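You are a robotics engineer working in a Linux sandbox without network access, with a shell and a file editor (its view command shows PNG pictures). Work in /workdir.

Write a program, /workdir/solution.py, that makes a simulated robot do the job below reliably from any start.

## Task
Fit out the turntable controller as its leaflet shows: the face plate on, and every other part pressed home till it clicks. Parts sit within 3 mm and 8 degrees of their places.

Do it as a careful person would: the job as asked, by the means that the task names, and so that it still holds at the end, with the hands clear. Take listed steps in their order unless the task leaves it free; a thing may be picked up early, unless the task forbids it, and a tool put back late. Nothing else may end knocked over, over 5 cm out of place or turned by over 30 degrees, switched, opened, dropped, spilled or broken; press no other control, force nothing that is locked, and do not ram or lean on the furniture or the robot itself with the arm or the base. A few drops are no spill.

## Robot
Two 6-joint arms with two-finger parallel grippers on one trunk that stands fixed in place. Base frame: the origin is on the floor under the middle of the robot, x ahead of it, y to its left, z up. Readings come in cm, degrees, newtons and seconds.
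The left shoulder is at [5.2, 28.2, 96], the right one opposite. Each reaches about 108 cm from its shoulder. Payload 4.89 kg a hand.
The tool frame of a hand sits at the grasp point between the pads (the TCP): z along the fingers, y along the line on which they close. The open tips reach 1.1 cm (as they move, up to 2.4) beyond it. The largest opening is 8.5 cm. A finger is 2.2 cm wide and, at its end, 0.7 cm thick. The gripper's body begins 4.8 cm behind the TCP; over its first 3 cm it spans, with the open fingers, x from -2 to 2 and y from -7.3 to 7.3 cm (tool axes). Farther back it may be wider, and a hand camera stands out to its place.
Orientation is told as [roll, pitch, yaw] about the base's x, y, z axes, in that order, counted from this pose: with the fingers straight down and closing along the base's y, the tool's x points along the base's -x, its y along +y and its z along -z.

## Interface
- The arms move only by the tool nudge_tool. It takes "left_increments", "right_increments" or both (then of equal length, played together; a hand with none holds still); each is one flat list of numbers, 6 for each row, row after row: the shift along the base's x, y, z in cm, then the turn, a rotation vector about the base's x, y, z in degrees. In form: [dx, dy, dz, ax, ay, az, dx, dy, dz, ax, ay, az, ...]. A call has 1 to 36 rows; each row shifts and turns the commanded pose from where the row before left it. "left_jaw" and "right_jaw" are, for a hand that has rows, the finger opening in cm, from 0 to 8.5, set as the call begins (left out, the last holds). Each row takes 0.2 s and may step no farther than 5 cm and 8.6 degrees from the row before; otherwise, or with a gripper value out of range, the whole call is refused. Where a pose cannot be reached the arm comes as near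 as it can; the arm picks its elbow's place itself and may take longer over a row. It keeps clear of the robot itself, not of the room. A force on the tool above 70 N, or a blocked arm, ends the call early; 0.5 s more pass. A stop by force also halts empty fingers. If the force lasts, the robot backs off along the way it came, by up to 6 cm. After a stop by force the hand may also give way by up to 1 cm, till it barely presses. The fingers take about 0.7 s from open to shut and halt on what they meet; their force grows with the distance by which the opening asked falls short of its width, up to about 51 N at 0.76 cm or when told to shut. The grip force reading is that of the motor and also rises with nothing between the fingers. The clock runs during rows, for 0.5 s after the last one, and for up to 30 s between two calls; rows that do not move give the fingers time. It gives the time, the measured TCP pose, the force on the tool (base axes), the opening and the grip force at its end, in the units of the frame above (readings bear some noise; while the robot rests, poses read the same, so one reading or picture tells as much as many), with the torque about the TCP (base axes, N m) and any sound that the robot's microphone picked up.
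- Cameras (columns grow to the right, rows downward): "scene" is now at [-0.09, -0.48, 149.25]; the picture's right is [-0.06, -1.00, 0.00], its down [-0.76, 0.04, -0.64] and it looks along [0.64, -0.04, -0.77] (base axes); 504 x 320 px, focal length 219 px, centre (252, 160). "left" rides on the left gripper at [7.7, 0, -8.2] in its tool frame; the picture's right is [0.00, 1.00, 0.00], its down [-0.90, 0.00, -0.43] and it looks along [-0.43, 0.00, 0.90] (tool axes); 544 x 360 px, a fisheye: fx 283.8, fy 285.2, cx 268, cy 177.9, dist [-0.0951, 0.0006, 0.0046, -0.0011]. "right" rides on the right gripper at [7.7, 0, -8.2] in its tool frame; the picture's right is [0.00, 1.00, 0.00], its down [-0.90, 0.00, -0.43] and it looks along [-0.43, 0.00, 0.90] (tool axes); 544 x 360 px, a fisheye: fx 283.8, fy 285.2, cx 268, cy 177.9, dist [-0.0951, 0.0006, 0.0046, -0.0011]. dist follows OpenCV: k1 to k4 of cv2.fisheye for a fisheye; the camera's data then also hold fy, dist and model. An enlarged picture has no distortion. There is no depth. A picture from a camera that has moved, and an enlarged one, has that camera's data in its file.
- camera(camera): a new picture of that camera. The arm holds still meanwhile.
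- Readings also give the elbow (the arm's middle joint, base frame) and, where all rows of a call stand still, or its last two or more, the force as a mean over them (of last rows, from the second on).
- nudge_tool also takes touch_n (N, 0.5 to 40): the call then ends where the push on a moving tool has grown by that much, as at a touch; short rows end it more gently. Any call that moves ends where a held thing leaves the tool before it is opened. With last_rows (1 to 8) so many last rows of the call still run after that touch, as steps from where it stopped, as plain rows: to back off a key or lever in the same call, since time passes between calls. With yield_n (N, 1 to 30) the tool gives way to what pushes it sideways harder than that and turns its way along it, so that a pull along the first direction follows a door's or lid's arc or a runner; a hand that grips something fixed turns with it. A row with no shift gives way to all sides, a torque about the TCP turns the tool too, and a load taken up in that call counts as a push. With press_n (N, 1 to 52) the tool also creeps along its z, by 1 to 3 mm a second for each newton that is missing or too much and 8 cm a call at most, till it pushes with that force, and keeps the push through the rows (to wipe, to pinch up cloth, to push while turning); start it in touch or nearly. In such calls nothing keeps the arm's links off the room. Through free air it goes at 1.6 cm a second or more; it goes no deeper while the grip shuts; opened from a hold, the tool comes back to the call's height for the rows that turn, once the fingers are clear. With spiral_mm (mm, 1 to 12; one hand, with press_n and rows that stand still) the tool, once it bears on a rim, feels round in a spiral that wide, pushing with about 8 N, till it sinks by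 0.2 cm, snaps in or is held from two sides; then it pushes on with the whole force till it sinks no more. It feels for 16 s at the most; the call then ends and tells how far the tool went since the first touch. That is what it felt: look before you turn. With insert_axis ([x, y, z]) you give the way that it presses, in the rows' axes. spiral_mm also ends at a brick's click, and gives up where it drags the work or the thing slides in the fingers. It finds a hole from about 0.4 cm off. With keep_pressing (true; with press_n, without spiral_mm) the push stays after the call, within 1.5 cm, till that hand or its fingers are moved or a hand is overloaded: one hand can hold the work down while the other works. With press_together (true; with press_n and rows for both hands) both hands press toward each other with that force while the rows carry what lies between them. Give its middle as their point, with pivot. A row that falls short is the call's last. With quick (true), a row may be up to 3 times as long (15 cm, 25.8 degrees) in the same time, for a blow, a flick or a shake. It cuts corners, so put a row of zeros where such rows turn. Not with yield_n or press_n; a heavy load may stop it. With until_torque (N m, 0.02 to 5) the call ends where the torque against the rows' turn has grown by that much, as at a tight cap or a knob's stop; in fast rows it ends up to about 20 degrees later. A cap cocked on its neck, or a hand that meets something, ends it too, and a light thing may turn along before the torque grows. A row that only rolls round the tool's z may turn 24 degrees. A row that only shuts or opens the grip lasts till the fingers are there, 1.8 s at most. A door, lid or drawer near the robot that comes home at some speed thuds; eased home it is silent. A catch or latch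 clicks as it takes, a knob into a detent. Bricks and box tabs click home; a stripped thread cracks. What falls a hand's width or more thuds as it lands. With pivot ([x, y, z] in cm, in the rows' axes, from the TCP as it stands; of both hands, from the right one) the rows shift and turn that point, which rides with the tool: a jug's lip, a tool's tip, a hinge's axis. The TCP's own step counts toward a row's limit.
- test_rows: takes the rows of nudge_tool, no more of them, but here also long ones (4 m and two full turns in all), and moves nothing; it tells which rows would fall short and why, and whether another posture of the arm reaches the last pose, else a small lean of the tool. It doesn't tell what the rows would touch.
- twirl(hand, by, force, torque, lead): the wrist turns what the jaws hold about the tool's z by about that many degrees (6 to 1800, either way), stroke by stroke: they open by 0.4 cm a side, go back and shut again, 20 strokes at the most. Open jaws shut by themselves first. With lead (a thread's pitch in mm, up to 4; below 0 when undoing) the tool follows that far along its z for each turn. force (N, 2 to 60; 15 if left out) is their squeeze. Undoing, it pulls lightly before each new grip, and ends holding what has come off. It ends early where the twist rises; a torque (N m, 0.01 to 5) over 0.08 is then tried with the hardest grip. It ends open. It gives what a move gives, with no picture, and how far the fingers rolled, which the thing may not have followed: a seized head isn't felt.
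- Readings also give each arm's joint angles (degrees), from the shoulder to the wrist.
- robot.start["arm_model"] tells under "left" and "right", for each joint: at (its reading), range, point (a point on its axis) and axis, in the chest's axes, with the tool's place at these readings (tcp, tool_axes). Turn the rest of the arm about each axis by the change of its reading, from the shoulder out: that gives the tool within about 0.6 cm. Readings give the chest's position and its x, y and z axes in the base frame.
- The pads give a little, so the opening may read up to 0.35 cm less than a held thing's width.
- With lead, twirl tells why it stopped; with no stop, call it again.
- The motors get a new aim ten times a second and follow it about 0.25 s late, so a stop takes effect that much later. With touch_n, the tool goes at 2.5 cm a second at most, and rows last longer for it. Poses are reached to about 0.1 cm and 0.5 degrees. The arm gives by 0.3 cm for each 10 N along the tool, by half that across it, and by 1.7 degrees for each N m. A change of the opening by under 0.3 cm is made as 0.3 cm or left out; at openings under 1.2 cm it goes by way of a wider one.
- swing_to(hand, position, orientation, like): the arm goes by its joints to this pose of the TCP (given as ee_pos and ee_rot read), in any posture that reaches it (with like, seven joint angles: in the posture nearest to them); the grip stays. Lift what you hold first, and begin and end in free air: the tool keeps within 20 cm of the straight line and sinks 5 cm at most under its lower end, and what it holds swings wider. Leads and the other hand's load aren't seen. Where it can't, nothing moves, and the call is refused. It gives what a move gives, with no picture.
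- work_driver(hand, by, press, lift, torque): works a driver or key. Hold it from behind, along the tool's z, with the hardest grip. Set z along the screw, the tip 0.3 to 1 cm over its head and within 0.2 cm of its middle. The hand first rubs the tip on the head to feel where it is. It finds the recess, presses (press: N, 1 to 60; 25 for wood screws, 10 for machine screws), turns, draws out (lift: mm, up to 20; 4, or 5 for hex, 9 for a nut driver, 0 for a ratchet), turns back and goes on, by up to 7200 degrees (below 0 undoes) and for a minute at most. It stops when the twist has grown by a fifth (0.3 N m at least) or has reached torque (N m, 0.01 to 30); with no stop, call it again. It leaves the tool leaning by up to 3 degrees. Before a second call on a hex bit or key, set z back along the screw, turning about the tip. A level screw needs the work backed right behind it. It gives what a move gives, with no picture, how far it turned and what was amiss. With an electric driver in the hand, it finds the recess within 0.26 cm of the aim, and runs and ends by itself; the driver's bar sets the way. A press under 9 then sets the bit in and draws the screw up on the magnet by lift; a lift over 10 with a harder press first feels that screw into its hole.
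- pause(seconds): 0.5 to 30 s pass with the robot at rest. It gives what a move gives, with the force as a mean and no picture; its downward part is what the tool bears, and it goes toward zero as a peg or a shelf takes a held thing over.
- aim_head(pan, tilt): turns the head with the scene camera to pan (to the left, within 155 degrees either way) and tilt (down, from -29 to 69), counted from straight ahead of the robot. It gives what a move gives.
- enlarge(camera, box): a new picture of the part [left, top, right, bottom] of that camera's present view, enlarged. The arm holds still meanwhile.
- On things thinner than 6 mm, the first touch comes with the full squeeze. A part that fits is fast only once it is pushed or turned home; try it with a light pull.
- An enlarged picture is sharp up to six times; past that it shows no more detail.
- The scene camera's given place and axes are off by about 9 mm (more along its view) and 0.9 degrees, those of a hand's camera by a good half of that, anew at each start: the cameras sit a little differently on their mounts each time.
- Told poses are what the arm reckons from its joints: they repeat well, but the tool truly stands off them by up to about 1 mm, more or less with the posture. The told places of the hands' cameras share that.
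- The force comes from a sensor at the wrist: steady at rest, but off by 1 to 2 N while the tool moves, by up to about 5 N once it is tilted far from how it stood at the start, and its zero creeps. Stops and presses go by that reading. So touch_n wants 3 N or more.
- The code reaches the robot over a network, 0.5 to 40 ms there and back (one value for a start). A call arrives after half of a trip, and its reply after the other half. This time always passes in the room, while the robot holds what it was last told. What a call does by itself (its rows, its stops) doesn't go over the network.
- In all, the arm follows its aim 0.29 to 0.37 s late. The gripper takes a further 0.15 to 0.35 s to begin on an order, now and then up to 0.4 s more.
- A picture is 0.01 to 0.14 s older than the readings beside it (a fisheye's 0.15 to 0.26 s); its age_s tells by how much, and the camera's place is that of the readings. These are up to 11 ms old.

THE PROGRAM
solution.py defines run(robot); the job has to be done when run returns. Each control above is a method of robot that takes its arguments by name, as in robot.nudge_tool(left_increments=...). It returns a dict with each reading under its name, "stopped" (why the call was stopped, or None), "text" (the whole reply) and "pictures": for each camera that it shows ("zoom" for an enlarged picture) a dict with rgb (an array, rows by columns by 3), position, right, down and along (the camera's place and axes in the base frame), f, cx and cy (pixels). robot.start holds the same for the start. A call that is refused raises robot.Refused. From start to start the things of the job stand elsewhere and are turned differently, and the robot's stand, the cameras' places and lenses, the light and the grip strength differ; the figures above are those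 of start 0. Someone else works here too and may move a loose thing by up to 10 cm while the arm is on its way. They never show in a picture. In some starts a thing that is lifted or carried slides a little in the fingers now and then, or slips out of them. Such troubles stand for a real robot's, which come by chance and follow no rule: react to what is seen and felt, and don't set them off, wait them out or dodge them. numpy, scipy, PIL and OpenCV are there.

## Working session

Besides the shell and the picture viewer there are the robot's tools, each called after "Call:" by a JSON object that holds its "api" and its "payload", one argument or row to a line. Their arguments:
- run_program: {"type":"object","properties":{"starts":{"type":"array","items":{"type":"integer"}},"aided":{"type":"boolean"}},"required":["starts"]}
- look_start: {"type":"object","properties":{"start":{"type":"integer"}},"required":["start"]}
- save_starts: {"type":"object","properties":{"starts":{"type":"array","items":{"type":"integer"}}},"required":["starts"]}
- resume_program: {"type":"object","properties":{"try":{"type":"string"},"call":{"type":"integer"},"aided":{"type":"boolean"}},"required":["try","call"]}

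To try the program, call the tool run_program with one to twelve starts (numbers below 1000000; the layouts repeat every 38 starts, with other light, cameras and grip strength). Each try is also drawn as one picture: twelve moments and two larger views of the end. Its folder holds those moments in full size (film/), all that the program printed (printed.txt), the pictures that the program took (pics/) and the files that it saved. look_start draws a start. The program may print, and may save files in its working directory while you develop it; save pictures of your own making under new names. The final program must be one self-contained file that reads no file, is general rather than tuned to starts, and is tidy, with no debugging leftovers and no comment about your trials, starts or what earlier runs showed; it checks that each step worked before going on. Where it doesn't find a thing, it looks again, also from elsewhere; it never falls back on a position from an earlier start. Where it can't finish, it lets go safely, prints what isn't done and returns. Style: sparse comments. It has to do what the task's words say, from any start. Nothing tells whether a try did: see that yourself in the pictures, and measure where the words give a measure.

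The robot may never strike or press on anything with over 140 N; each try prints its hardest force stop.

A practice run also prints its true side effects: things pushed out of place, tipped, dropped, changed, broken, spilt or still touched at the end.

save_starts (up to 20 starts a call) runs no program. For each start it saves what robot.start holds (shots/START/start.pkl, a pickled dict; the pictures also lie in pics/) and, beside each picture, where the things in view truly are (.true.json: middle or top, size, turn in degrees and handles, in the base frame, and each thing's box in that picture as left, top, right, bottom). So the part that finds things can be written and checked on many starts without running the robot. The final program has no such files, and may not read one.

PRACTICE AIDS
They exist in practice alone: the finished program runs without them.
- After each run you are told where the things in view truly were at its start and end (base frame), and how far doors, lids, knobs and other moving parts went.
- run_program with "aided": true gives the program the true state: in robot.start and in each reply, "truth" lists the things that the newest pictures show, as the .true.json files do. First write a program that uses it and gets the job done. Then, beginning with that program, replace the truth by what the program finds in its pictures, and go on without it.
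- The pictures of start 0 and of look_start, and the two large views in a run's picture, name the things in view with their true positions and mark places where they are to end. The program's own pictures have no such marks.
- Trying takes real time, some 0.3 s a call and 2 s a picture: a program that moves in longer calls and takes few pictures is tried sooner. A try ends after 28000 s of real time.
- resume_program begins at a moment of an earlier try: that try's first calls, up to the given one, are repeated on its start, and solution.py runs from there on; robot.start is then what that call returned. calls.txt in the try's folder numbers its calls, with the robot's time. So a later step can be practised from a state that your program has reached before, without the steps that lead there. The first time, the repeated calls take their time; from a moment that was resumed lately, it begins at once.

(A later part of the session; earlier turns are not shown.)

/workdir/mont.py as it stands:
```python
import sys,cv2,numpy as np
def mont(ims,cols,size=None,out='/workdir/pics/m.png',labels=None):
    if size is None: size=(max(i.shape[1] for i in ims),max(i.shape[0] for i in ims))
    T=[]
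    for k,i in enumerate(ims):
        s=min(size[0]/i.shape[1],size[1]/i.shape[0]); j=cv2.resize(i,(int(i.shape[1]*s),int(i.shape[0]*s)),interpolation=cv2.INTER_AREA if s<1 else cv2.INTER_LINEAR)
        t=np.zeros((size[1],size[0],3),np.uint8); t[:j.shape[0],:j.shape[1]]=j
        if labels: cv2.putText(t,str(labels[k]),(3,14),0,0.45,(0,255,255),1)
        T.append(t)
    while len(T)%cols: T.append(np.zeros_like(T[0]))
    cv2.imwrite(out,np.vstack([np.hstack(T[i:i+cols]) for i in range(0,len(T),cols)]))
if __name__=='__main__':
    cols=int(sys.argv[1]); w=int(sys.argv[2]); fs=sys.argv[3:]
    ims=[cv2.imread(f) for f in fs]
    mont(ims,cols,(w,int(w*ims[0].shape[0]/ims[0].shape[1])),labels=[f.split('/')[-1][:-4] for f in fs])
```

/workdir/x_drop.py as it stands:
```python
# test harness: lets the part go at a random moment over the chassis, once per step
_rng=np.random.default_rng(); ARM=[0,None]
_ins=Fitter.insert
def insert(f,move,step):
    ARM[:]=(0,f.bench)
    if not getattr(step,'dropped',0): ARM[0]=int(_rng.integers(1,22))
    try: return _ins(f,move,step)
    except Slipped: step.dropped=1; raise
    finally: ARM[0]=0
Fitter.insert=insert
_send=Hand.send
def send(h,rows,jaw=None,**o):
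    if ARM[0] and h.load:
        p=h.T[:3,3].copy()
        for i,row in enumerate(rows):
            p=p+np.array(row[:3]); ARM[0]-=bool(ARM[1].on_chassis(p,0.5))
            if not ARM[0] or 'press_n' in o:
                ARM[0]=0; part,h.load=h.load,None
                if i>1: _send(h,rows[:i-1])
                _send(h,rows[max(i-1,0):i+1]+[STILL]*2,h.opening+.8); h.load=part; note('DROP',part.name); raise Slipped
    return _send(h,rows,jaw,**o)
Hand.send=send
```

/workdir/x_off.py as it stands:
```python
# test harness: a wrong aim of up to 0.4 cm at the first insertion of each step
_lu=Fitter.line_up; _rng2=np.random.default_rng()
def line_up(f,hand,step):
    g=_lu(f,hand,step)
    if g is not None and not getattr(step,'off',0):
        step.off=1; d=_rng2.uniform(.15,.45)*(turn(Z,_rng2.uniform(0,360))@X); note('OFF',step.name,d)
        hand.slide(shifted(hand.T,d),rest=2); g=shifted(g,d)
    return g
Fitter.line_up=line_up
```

View /workdir/pics/m.png

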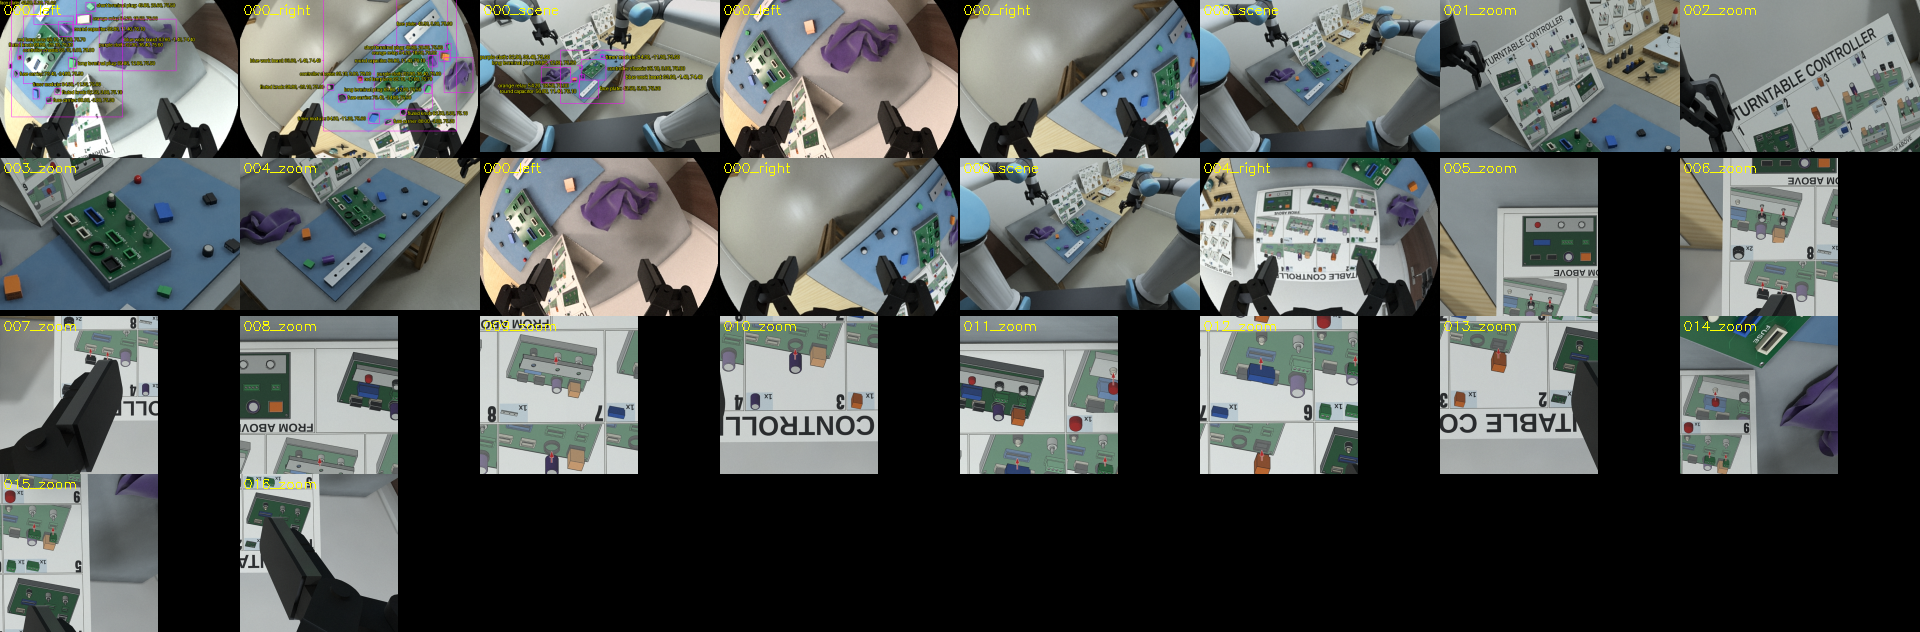

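```bash
cd /workdir; python3 - <<'E'
import cv2,glob
for i,n in enumerate(('005','008','011','015','012','009')):
    f=[p for p in glob.glob(f'runs/*/pics/{n}_zoom.png') if '004_' in p.split('/')[1] or '005_' in p.split('/')[1]]
    f=sorted(f)[-1]; cv2.imwrite(f'pics/a{i}.png',cv2.rotate(cv2.imread(f),cv2.ROTATE_180))
E
python3 mont.py 3 620 pics/a[0-5].png
```

```text
(no output)
```

View /workdir/pics/m.png

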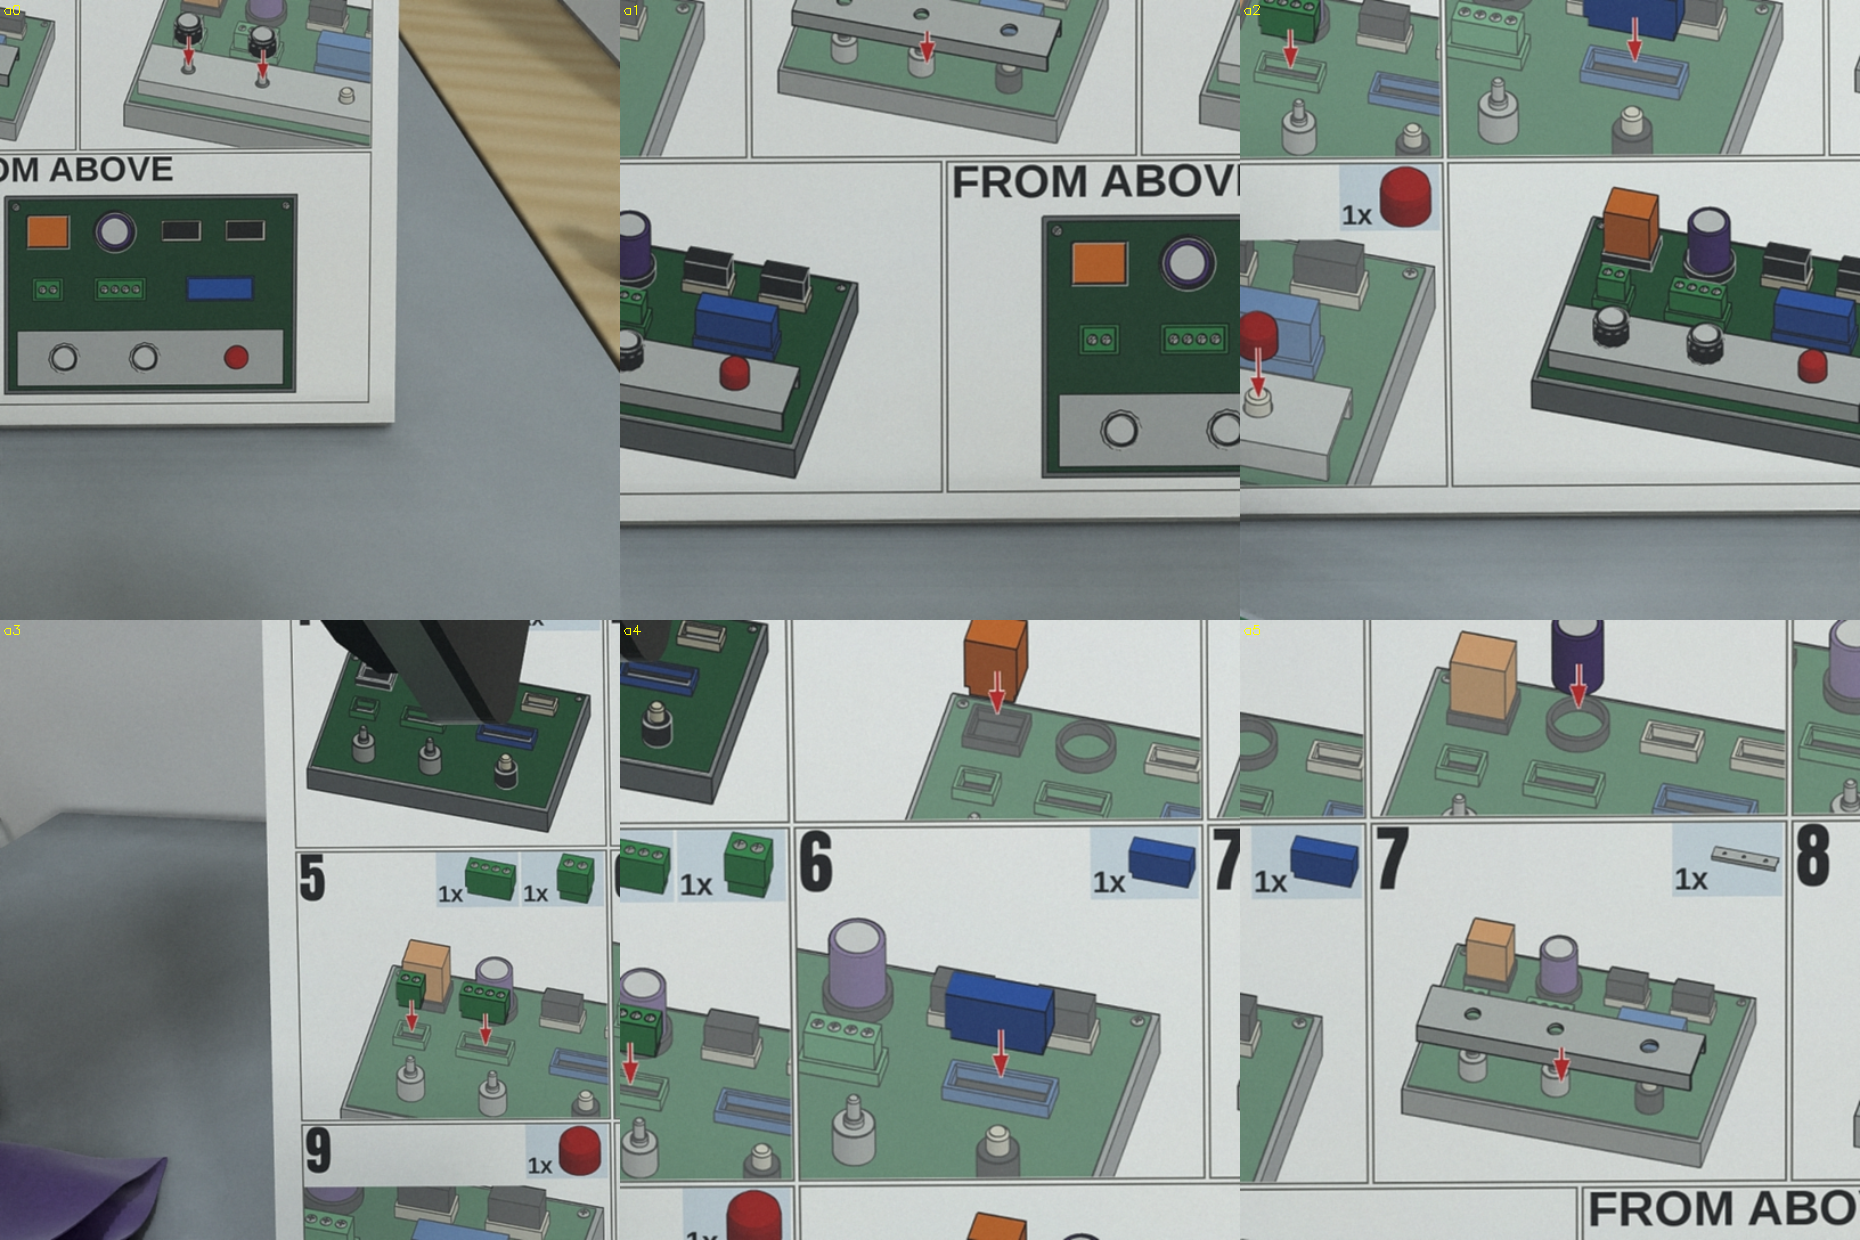

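```bash
cd /workdir && ls && wc -l solution.py src/*.py && cmp solution.py solution_021.py && cat build.py mix.py
```

```text
bench_parts.py
build.py
core.py
dev.py
ds.py
e021.txt
ed.py
g.pkl
g2.pkl
g3.pkl
g4.pkl
lg.py
lib0.py
meas.py
mix.py
mont.py
odd.py
pics
rp.py
runs
shots
simplan.py
solution.py
solution_021.py
src
src_v1
src_v2
src_v3
start0
t1.py
t2.py
t3.py
t4.py
t5.py
t6.py
t7.py
tab.py
tr.py
u1.py
u2.py
u3.py
u4.py
u5.py
u6.py
v1.py
v10.py
v11.py
v2.py
v3.py
v4.py
v5.py
v6.py
v7.py
v8.py
v9.py
x_data.py
x_drop.py
x_job.py
x_log.py
x_look.py
x_mix.py
x_off.py
x_probe.py
x_run.py
  2192 solution.py
    69 src/a_head.py
   119 src/b_shape.py
   137 src/c_view.py
    99 src/d_models.py
    74 src/e_arm.py
    91 src/f_room.py
    82 src/g_colour.py
   132 src/h_pose.py
   231 src/i_find.py
   110 src/j_hand.py
   370 src/k_bench.py
   316 src/l_plan.py
   355 src/m_work.py
  4377 total
import glob,sys
src='\n'.join(open(f).read().rstrip('\n')+'\n' for f in sorted(glob.glob('/workdir/src/?_*.py')))
open('/workdir/core.py','w').write(src)
if len(sys.argv)>1:
    extra=''.join('\n\n'+open(f).read() for f in sys.argv[1:] if f!='final')
    open('/workdir/solution.py','w').write(src+extra)
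import sys,pickle,subprocess
# usage: mix.py drop=0,2 off=4,16  -> builds solution.py with harnesses chosen by start
m={k:[pickle.load(open(f'/workdir/shots/{n}/start.pkl','rb'))['left_ee_pos'][:2] for n in v.split(',')] for k,v in (a.split('=') for a in sys.argv[1:])}
open('x_mix.py','w').write(f'''_run=run; _M={m!r}
def run(robot):
    has=lambda k:any(np.allclose(p,robot.start['left_ee_pos'][:2],atol=.15) for p in _M.get(k,[]))
    if not has('drop'): Fitter.insert=_ins
    if not has('off'): Fitter.line_up=_lu
    print('harness',[k for k in _M if has(k)])
    _run(robot)
''')
subprocess.run('python3 build.py x_log.py x_job.py x_drop.py x_off.py x_mix.py',shell=True)
```

```bash
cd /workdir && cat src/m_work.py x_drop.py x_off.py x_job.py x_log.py
```

```text
# ---------------------------------------------------------------- doing the job

FORCES = 8, 17, 27, 38, 52


class Step:
    """A part, its pose on the chassis, and how far it sinks from where it first meets its seat."""

    def __init__(self, name, xy, height=PCB, depth=RIM - PCB):
        self.name, self.seat, self.depth = name, pose(p=(*xy, height)), depth
        self.kind, self.snaps = KINDS[name], name != "face plate"

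    def nearest(self, T):
        """The seat, spun as far as the part's symmetry allows towards pose T on the chassis."""
        if self.kind.round:
            return pose(swing(T[:3, 2], Z) @ T[:3, :3], self.seat[:3, 3])
        return self.seat @ pose(turn(Z, 180 * (self.snaps and T[0, 0] < 0)))

    def stages(self, chassis, T):
        """The poses near T that the part has when it is home, half in, and on the rim."""
        seat = self.nearest(inverse(chassis) @ T)
        return [chassis @ shifted(seat, up * self.depth * Z) for up in (0, 0.5, 1)]

    def misplaced(self, T):
        """How far a part at pose T is from the seat: sideways, upward and in degrees."""
        off = T[:3, 3] - self.seat[:3, 3]
        return np.hypot(*off[:2]), off[2], np.linalg.norm(turn_between(T, self.nearest(T)))

    def entered(self, T):
        aside, above, turned = self.misplaced(T)
        return aside < 0.3 and above < (self.depth + 0.15 if self.snaps else 0.8) and turned < 11

    def home(self, T):
        aside, above, turned = self.misplaced(T)
        return aside < 0.25 and above < 0.2 and turned < 6


LEAFLET = [Step("relay", BORES["relay"][0]), Step("capacitor", CAP_RING),
           Step("fuse carrier", BORES["fuse 1"][0]), Step("fuse carrier", BORES["fuse 2"][0]),
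           Step("short plug", BORES["short"][0]), Step("long plug", BORES["long"][0]), Step("timer", BORES["timer"][0]),
           Step("face plate", (0, LAMP[1]), 3.35, 1.55), Step("knob", SHAFTS[0], 5.0, 1.15),
           Step("knob", SHAFTS[1], 5.0, 1.15), Step("lens", LAMP, 4.87, 0.85)]


def overlap(kind, T, view):
    """How well a part at pose T covers the patch of its colour: 0 to 1."""
    outline = outline_near(view, kind.colour, carry(T, kind.middle), 0.5)
    if outline is None:
        return 0.0
    a, b = cv2.convexHull(outline), cv2.convexHull(np.float32(view.project(carry(T, kind.corners))))
    return cv2.intersectConvexConvex(a, b)[0] / max(cv2.contourArea(a), cv2.contourArea(b))


class Fitter:
    def __init__(self, robot):
        self.bench = Bench(robot)
        self.step, self.done = None, []

    # -- finding and taking

    def fetch(self):
        """A loose part for this step, looked at closely; the bench is searched anew while there is none."""
        bench, name = self.bench, self.step.name
        for again in range(4):
            if again and not (again == 2 and self.search_chassis(bench.chassis)):
                bench.survey(wide=again > 1)
            while True:
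                known = [part for part in bench.loose if part.name == name]
                if known:
                    return known[0]
                unknown = [part for part in bench.loose if part.colour == KINDS[name].colour and part.name is None]
                if not unknown:
                    break
                bench.inspect(unknown[0])
        return None

    def search_chassis(self, T, views=None):
        bench = self.bench
        views = views or bench.review()
        return bench.search_chassis(self.step.name, views, self.step.stages(bench.chassis, T))

    def recover(self, part, T, views=None):
        """Looks for a part that was last known at pose T, and then for whatever else has moved."""
        bench, point = self.bench, carry(T, part.kind.middle)
        if bench.on_chassis(point, 1 + part.kind.radius) and self.search_chassis(T, views):
            return
        guess = Part(part.colour, np.array([*point[:2], bench.level + 0.8]), T=shifted(T, (bench.level - T[2, 3]) * Z))
        bench.loose.insert(0, guess)
        if bench.on_chassis(point) or not bench.inspect(guess):
            bench.survey()

    def confirm(self, part, view):
        """Checks that a part still lies where it was seen, and sharpens its pose."""
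        give = (0.5, 0.5, 0.08), (1.5, 1.5, 8)
        T, support = firm_match(part.kind.shape, part.T, [view], 0.3, give, 0.45)
        plain = part.colour != "white" and not self.bench.on_chassis(part.point, 1.5)
        if support < 0.25 or (plain and support + overlap(part.kind, T, view) < 1.05):
            return False
        part.put(T)
        return True

    def pick(self, part, move):
        bench, hand = self.bench, move.hand
        if not bench.travel(hand, bench.over(hand, part.T @ move.grasp, OPEN), OPEN):
            return False
        if not self.confirm(part, hand.photo(part.point, part.kind.radius + 2.2, bench.screens())):
            return False
        goal = part.T @ move.grasp
        way = way_out(goal)
        hand.send([STILL] * 3, jaw=move.gape)
        near = shifted(goal, 0.6 * way)
        if hand.slide(shifted(goal, 4.5 * way)) and hand.slide(near, 0.5, touch_n=5):
            hand.settle(near, 0.15)
            if not hand.slide(goal, 0.1, rest=1, touch_n=4):
                hand.slide(shifted(hand.T, 0.12 * way), rest=1)
        if np.linalg.norm(hand.T[:3, 3] - goal[:3, 3]) < 0.45:
            hand.grip(0)
            if (0.7 if move.rough else move.width - 0.35) < hand.opening < move.width + 0.35:
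                held = inverse(hand.T) @ part.T
                R = swing(held[:3, :3] @ move.grasp[:3, 1], Y) @ held[:3, :3]
                part.put(pose(R, carry(held, part.kind.middle) * (1, 0, 1) - R @ part.kind.middle))
                bench.loose.remove(part)
                hand.load = part
                hand.slide(shifted(hand.T, 1.5 * way), 0.5)
                return True
            hand.grip(move.gape)
        hand.slide(shifted(hand.T, 3 * way), 1)
        return False

    def check_load(self, hand, view, slack):
        """Measures how the part sits in the fingers, where it may have slid; tells whether it was made out."""
        part, view = hand.load, view.within(hand.T)

        def fit(slid, swung, slack):
            R = turn(Y, swung)
            guess = pose(R, part.point - R @ part.point + slid) @ part.T
            give = (slack, 0.05, slack), (1, 30 * slack, 1)
            return match(part.kind.shape, guess, [view], (0.14, 0.09, 0.05, 0.03), give)

        T, support = fit(0 * Z, 0, slack)
        if support < 0.33:
            slides = 0 * Z, 0.4 * Z, 0.8 * Z, 1.3 * Z, -0.4 * Z, 0.4 * X, -0.4 * X
            others = [fit(slid, swung, 0.3) for slid in slides for swung in (0, 13, -13, 26, -26)]
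            T, support = max([(T, support)] + [f for f in others if f[1] > support + 0.28], key=lambda f: f[1])
        if support > 0.25:
            part.put(T)
        return support > 0.25

    def fits_at(self, hand, T):
        """Whether the hand, without its load, has room at pose T."""
        bench = self.bench
        boxes = np.vstack([body_boxes(hand.side, T), moved(finger_boxes(hand.opening), T)])
        return Posture(hand.side, T).ok and clearance(boxes, np.vstack([bench.ground(), bench.standing()]))[0] > -0.12

    # -- putting down

    def let_go(self, hand, wider):
        part, hand.load = hand.load, None
        part.put(hand.T @ part.T)
        hand.grip(hand.opening + wider)
        hand.slide(shifted(hand.T, 2.5 * Z), 0.8)
        return part

    def set_down(self, hand, goal, tool, doubted=False):
        """Lowers the load till it touches: to the goal, or if it sits ill in the fingers with the hand at pose tool."""
        bench, part = self.bench, hand.load
        if not bench.travel(hand, bench.over(hand, tool)):
            tool = shifted(hand.T, (tool[2, 3] - hand.T[2, 3]) * Z)
        seen = self.check_load(hand, hand.photo(carry(hand.T, part.point), part.kind.radius + 1.2), 0.2)
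        now = (hand.T @ part.T)[:3, :3]
        better = pose(swing(now @ goal[2, :3], Z) @ now, goal[:3, 3]) @ inverse(part.T)
        if seen and np.linalg.norm(better[:3, 3] - tool[:3, 3]) < 2.5 and self.fits_at(hand, better):
            tool = better
        hand.slide(pose(tool[:3, :3], (*tool[:2, 3], max(hand.T[2, 3], tool[2, 3] + 1.5))))
        if hand.slide(shifted(tool, 0.6 * Z), 0.4, touch_n=5):
            hand.slide(shifted(tool, -1.2 * Z), 0.07, touch_n=3)
        self.let_go(hand, 1.6)
        placed, tipped = at_rest(part.kind, part.T)
        if seen and not doubted and tipped < 12 and abs(lowest(part.kind, placed) - bench.level) < 0.5:
            part.put(shifted(placed, (bench.level - lowest(part.kind, placed)) * Z))
            bench.loose.insert(0, part)
        else:
            self.recover(part, part.T)

    def line_up(self, hand, step):
        """Brings the load just over its seat, by what the camera shows of both. Gives the hand's pose for home."""
        bench, part, chassis = self.bench, hand.load, self.bench.chassis
        for round_ in range(4):
            view = hand.photo(carry(chassis, step.seat[:3, 3] + step.depth * Z), 7 if round_ else 9)
            if not self.check_load(hand, view, 0.1 if round_ else 0.2):
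                return None
            view.blockers += part.kind.shape.placed(hand.T @ part.T)
            chassis, support = firm_match(bench.assembly, chassis, [view], 0.3, CHASSIS_GIVE, 0.6)
            goal = chassis @ step.nearest(inverse(chassis) @ hand.T @ part.T) @ inverse(part.T)
            if support < 0.4 or not self.fits_at(hand, goal):
                return None
            off = hand.T[:3, 3] - goal[:3, 3]
            if np.hypot(*off[:2]) < 0.3 and off[2] < step.depth + 0.9:
                hand.settle(shifted(goal, max(off[2], step.depth + 0.25) * Z), 0.08)
                return goal
            hand.slide(shifted(goal, max(off[2], step.depth + 0.5) * Z))
            hand.slide(shifted(goal, (step.depth + 0.5) * Z), 0.4, rest=3, touch_n=5)
        return None

    def insert(self, move, step):
        """Presses the load into its seat and lets go. Tells whether it clicked; None if it is still held."""
        bench, hand = self.bench, move.hand
        if not bench.travel(hand, bench.over(hand, move.goal @ move.grasp)):
            return None
        for _ in range(2):
            goal = self.line_up(hand, step)
            if goal is None:
                return None
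            if not step.snaps:
                hand.slide(shifted(goal, 0.3 * Z), 0.15, touch_n=4)
            clicked = hand.press(FORCES if step.snaps else FORCES[:1], goal[2, 3] + (0.35 if step.kind.round else -1))
            if clicked or (clicked is not None and hand.T[2, 3] - goal[2, 3] < 0.45):
                self.let_go(hand, LET_GO)
                return clicked
            hand.slide(shifted(hand.T, (step.depth + 0.3) * Z), 0.3)
            hand.slide(shifted(goal, (step.depth + 0.7) * Z), 0.3, rest=3, touch_n=5)
        return None

    def push(self, part, step):
        """Presses a part that stands in its seat with the shut finger tips. Tells whether it clicked."""
        bench, top = self.bench, carry(part.T, part.kind.size[2] * Z)
        if not step.snaps:
            top = carry(part.T, (2.9, 0, part.kind.size[2]))
        choices = [(hand, pose(upright(heading(bench.chassis) + yaw), top + tip_reach(0) * Z))
                   for hand in bench.hands for yaw in range(0, 360, 30)]
        room = bench.standing()

        def dislike(choice):
            hand, T = choice
            gap = clearance(hand.boxes(T, 0), room, -step.depth / 2 * Z[None], 1.0)[0]
            return 20 * (hand is not bench.hand) + 0.1 * abs(Posture(hand.side, T).wrist[2]) - 100 * gap

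        for hand, T in sorted((c for c in choices if Posture(c[0].side, c[1]).ok), key=dislike)[:4]:
            bench.use(hand)
            if bench.travel(hand, bench.over(hand, T, OPEN), 0):
                hand.slide(shifted(T, 0.5 * Z), 0.4, touch_n=5)
                hand.settle(shifted(T, 0.5 * Z), 0.12)
                clicked = hand.press(FORCES if step.snaps else FORCES[:2])
                hand.slide(shifted(hand.T, 3 * Z), 1)
                return clicked
        return False

    # -- the steps

    def check(self, part, step, clicked, pushed):
        """Looks at a part that was left in its seat. If it is home it joins the assembly, else it is loose again."""
        bench = self.bench
        seat = step.nearest(inverse(bench.chassis) @ part.T)
        views = bench.review(step.kind.shape.placed(seat))
        fits = [match(step.kind.shape, T, list(views.values()), (0.14, 0.08, 0.05, 0.03), (0.3, 5))
                for T in step.stages(bench.chassis, part.T)]
        T, support = max(fits, key=lambda fit: fit[1])
        seen, local = support > 0.58, inverse(bench.chassis) @ T
        if clicked or (seen and step.home(local) and (pushed or not step.snaps)):
            part.put(seat)
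            bench.fitted.append(part)
            bench.assembly = bench.assembly.joined(step.kind.shape, seat)
            bench.record = views
            return True
        if seen and step.entered(local):
            part.put(T)
            bench.loose.insert(0, part)
        else:
            self.recover(part, part.T, views)
        return False

    def handle(self, part, step, history):
        """Makes one move with a part. Tells whether it clicked; None if it wasn't left in its seat."""
        bench, origin = self.bench, part.T
        planner = Planner(bench, part, bench.chassis @ step.seat, history)
        move = planner.best()
        if move is None:
            bench.loose.remove(part)
            self.recover(part, origin)
            return None
        hand = move.hand
        try:
            if not self.pick(part, move):
                history.grips.append((origin @ move.grasp)[:3, :3])
                bench.loose.remove(part)
                self.recover(part, origin)
            elif not move.seated:
                history.shifts += not move.rough and move.goal[2, :3] @ origin[2, :3] > 0.9
                history.spots.append(carry(move.goal, part.kind.middle))
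                self.set_down(hand, move.goal, move.goal @ move.grasp, doubted=move.rough)
            else:
                clicked = self.insert(move, step)
                if clicked is not None:
                    return clicked
                history.grips.append((origin @ move.grasp)[:3, :3])
                place = planner.spare_place(move, origin)
                history.spots.append(place[:3, 3])
                self.set_down(hand, place, place @ move.grasp, doubted=True)
                bench.review()
        except Slipped:
            self.let_go(hand, 0)
            self.recover(part, part.T)
        return None

    def fit(self, step):
        bench, history, pushes = self.bench, History(), 0
        self.step = step
        for _ in range(14):
            part = self.fetch()
            if part is None:
                break
            push = pushes < 2 and step.entered(inverse(bench.chassis) @ part.T)
            pushes = pushes + 1 if push else 0
            if push:
                bench.loose.remove(part)
            clicked = self.push(part, step) if push else self.handle(part, step, history)
            if clicked is not None and self.check(part, step, clicked, push):
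                return True
        return False

    def work(self):
        bench = self.bench
        bench.find_board()
        bench.find_chassis()
        bench.use(bench.hand)
        bench.survey()
        bench.record = bench.review()
        for step in LEAFLET:
            if not self.fit(step):
                raise GiveUp(f"the {step.name} could not be fitted")
            self.done.append(step)

    def finish(self):
        """Lowers whatever is still held, lets go of it and takes both hands away."""
        bench = self.bench
        for hand in bench.hands:
            if hand.load:
                hand.load = None
                hand.slide(shifted(hand.T, -12 * Z), 0.3, touch_n=4)
                hand.grip(hand.opening + 1.5)
        leave = bench.park if len(self.done) == len(LEAFLET) else bench.withdraw
        for hand in sorted(bench.hands, key=lambda hand: hand is not bench.hand):
            leave(hand)


def run(robot):
    fitter = Fitter(robot)
    try:
        fitter.work()
    except Exception as reason:
        print("Stopped:", repr(reason))
    fitter.finish()
    left = [step.name for step in LEAFLET if step not in fitter.done]
    print("Not fitted: " + ", ".join(left) if left else "All parts are fitted.")
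# test harness: lets the part go at a random moment over the chassis, once per step
_rng=np.random.default_rng(); ARM=[0,None]
_ins=Fitter.insert
def insert(f,move,step):
    ARM[:]=(0,f.bench)
    if not getattr(step,'dropped',0): ARM[0]=int(_rng.integers(1,22))
    try: return _ins(f,move,step)
    except Slipped: step.dropped=1; raise
    finally: ARM[0]=0
Fitter.insert=insert
_send=Hand.send
def send(h,rows,jaw=None,**o):
    if ARM[0] and h.load:
        p=h.T[:3,3].copy()
        for i,row in enumerate(rows):
            p=p+np.array(row[:3]); ARM[0]-=bool(ARM[1].on_chassis(p,0.5))
            if not ARM[0] or 'press_n' in o:
                ARM[0]=0; part,h.load=h.load,None
                if i>1: _send(h,rows[:i-1])
                _send(h,rows[max(i-1,0):i+1]+[STILL]*2,h.opening+.8); h.load=part; note('DROP',part.name); raise Slipped
    return _send(h,rows,jaw,**o)
Hand.send=send
# test harness: a wrong aim of up to 0.4 cm at the first insertion of each step
_lu=Fitter.line_up; _rng2=np.random.default_rng()
def line_up(f,hand,step):
    g=_lu(f,hand,step)
    if g is not None and not getattr(step,'off',0):
        step.off=1; d=_rng2.uniform(.15,.45)*(turn(Z,_rng2.uniform(0,360))@X); note('OFF',step.name,d)
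        hand.slide(shifted(hand.T,d),rest=2); g=shifted(g,d)
    return g
Fitter.line_up=line_up
watch(globals(),'firm_match'); watch(globals(),'overlap'); watch(globals(),'fallen_at')
for _n in('confirm','pick','check_load','set_down','insert','line_up','push','recover','fits_at'): watch(Fitter,_n)
def state(b): return dict(board=b.board,chassis=b.chassis,leaflet=b.leaflet,cloth=b.cloth,loose=plain(b.loose),fitted=plain(b.fitted),hands=[h.T for h in b.hands],hand=b.hand.side)
_best=Planner.best
def best(s):
    t0=time.process_time(); st=state(s.bench); m=_best(s)
    note('plan',s.part.name,s.part.T,m and dict(hand=m.hand.side,grasp=m.grasp,width=m.width,gape=m.gape,goal=m.goal,seated=m.seated,rough=m.rough),time.process_time()-t0,st,s.seat,s.history.shifts,list(s.history.grips),list(s.history.spots)); return m
Planner.best=best
_sv=Bench.survey
def survey(b,**k): _sv(b,**k); note('map',b.board,b.chassis,b.leaflet,b.cloth,plain(b.loose))
Bench.survey=survey
_rv=Bench.review
def review(b,*a):
    v=_rv(b,*a); note('review',{n:dict(pack(w),chassis=w.chassis) for n,w in v.items()},state(b)); return v
Bench.review=review
_sc=Bench.search_chassis
def search_chassis(b,name,views,guesses):
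    rec={n:dict(pack(w),chassis=w.chassis) for n,w in b.record.items()}; now={n:dict(pack(w),chassis=w.chassis) for n,w in views.items()}; n0=SPY[0].n
    r=_sc(b,name,views,guesses); note('search',name,rec,now,state(b),r,n0,[t for t in SPY[0].truth]); return r
Bench.search_chassis=search_chassis
_ck=Fitter.check
def check(f,part,step,clicked,pushed):
    got=[]; _m=globals()['match']
    def m(*a,**k):
        r=_m(*a,**k)
        if a[0] is step.kind.shape and len(got)<3: got.append((np.round(step.misplaced(inverse(f.bench.chassis)@r[0]),2),round(r[1],2)))
        return r
    globals()['match']=m
    try: r=_ck(f,part,step,clicked,pushed)
    finally: globals()['match']=_m
    note('check',step.name,clicked,pushed,r,max(got,key=lambda g:g[1])); return r
Fitter.check=check
_cl=Fitter.check_load
def check_load(f,hand,view,slack):
    T0=hand.load.T.copy(); got=[]; _m=globals()['match']
    def m(*a,**k): r=_m(*a,**k); got.append(r[1]); return r
    globals()['match']=m
    try: r=_cl(f,hand,view,slack)
    finally: globals()['match']=_m
    note('load',hand.load.name,T0,hand.load.T.copy(),hand.T.copy(),got[0],max(got),pack(view),slack); return r
Fitter.check_load=check_load
run=logged(run)
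import pickle,time,traceback
LOG=[]; NPIC=[0]; SEEN={}
class Spy:
    def __init__(s,r): s._r=r; s.start=r.start; s.Refused=r.Refused; s.n=0; s.t=0; s.last=r.start; s.truth=[]
    def __getattr__(s,k):
        f=getattr(s._r,k)
        def call(**a):
            r=f(**a); s.n+=1; s.t=r.get('t',s.t); s.last=r; s.truth=r.get('truth',s.truth) or s.truth
            for t in r.get('truth',[]): SEEN[(t['name'],round(t['centre'][0]/1.5),round(t['centre'][1]/1.5))]=t
            if k=='nudge_tool':
                h='left' if 'left_increments' in a else 'right'
                extra=[l for l in r['text'].split('\n') if not l.startswith(('left_','right_','chest','head','t:','left joints','right joints'))]+[q for q in r if 'sound' in q]
                LOG.append(('move',s.n,s.t,h,len(a[h+'_increments'])//6,{q:v for q,v in a.items() if 'incr' not in q},r[h+'_ee_pos'],r[h+'_ee_rot'],r[h+'_wrist_force'],r[h+'_opening'],r['stopped'],extra))
            if k=='enlarge': LOG.append(('note',s.n,s.t,'truth',[t for t in r.get('truth',[]) if 'cloth' not in t['name']]))
            if k=='test_rows' and 'short' in r['text']: LOG.append(('note',s.n,s.t,'short',r['text'][:200]))
            return r
        return call
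SPY=[None]
def note(*a): LOG.append(('note',SPY[0].n,SPY[0].t,*a))
def pack(v): return dict(n=v.n,T=v.T.copy(),told=v.told,f=v.f,centre=v.centre,cast=v.cast,blockers=list(v.blockers))
_vi=View.__init__
def _init(s,*a,**k): _vi(s,*a,**k); s.n=SPY[0].n
View.__init__=_init
def plain(x):
    if isinstance(x,View): return pack(x)
    if isinstance(x,(list,tuple)): return [plain(y) for y in x]
    if isinstance(x,Kind): return next(n for n in KINDS if KINDS[n] is x)
    if isinstance(x,Shape): return next((n for n in KINDS if KINDS[n].shape is x),'assembly')
    if isinstance(x,Part): return dict(name=x.name,colour=x.colour,point=x.point,T=x.T)
    if isinstance(x,Hand): return x.side
    if isinstance(x,Step): return x.name
    if isinstance(x,np.ndarray): return x.copy()
    if isinstance(x,(int,float,str,bool,type(None),np.floating,np.bool_)): return x
    return str(type(x))
def watch(owner,name):
    f=owner[name] if isinstance(owner,dict) else getattr(owner,name)
    def g(*a,**k):
        before=plain(a); n=SPY[0].n; t0=time.process_time()
        try: r=f(*a,**k)
        except BaseException as e: LOG.append(('call',SPY[0].n,SPY[0].t,name,before,repr(e),n,0)); raise
        LOG.append(('call',SPY[0].n,SPY[0].t,name,before,plain(r),n,time.process_time()-t0)); return r
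    owner.__setitem__(name,g) if isinstance(owner,dict) else setattr(owner,name,g)
for _n in('read_part','read_plate','calibration','find_leaflet','find_chassis','sightings','board_in_scene'): watch(globals(),_n)
watch(Bench,'inspect')
def logged(f):
    def run(robot):
        SPY[0]=Spy(robot)
        try: f(SPY[0])
        except Exception: traceback.print_exc()
        finally: pickle.dump((LOG,list(SEEN.values())),open('log.pkl','wb')); print('calls',SPY[0].n,'t',SPY[0].t,'cpu',round(time.process_time()))
    return run
```

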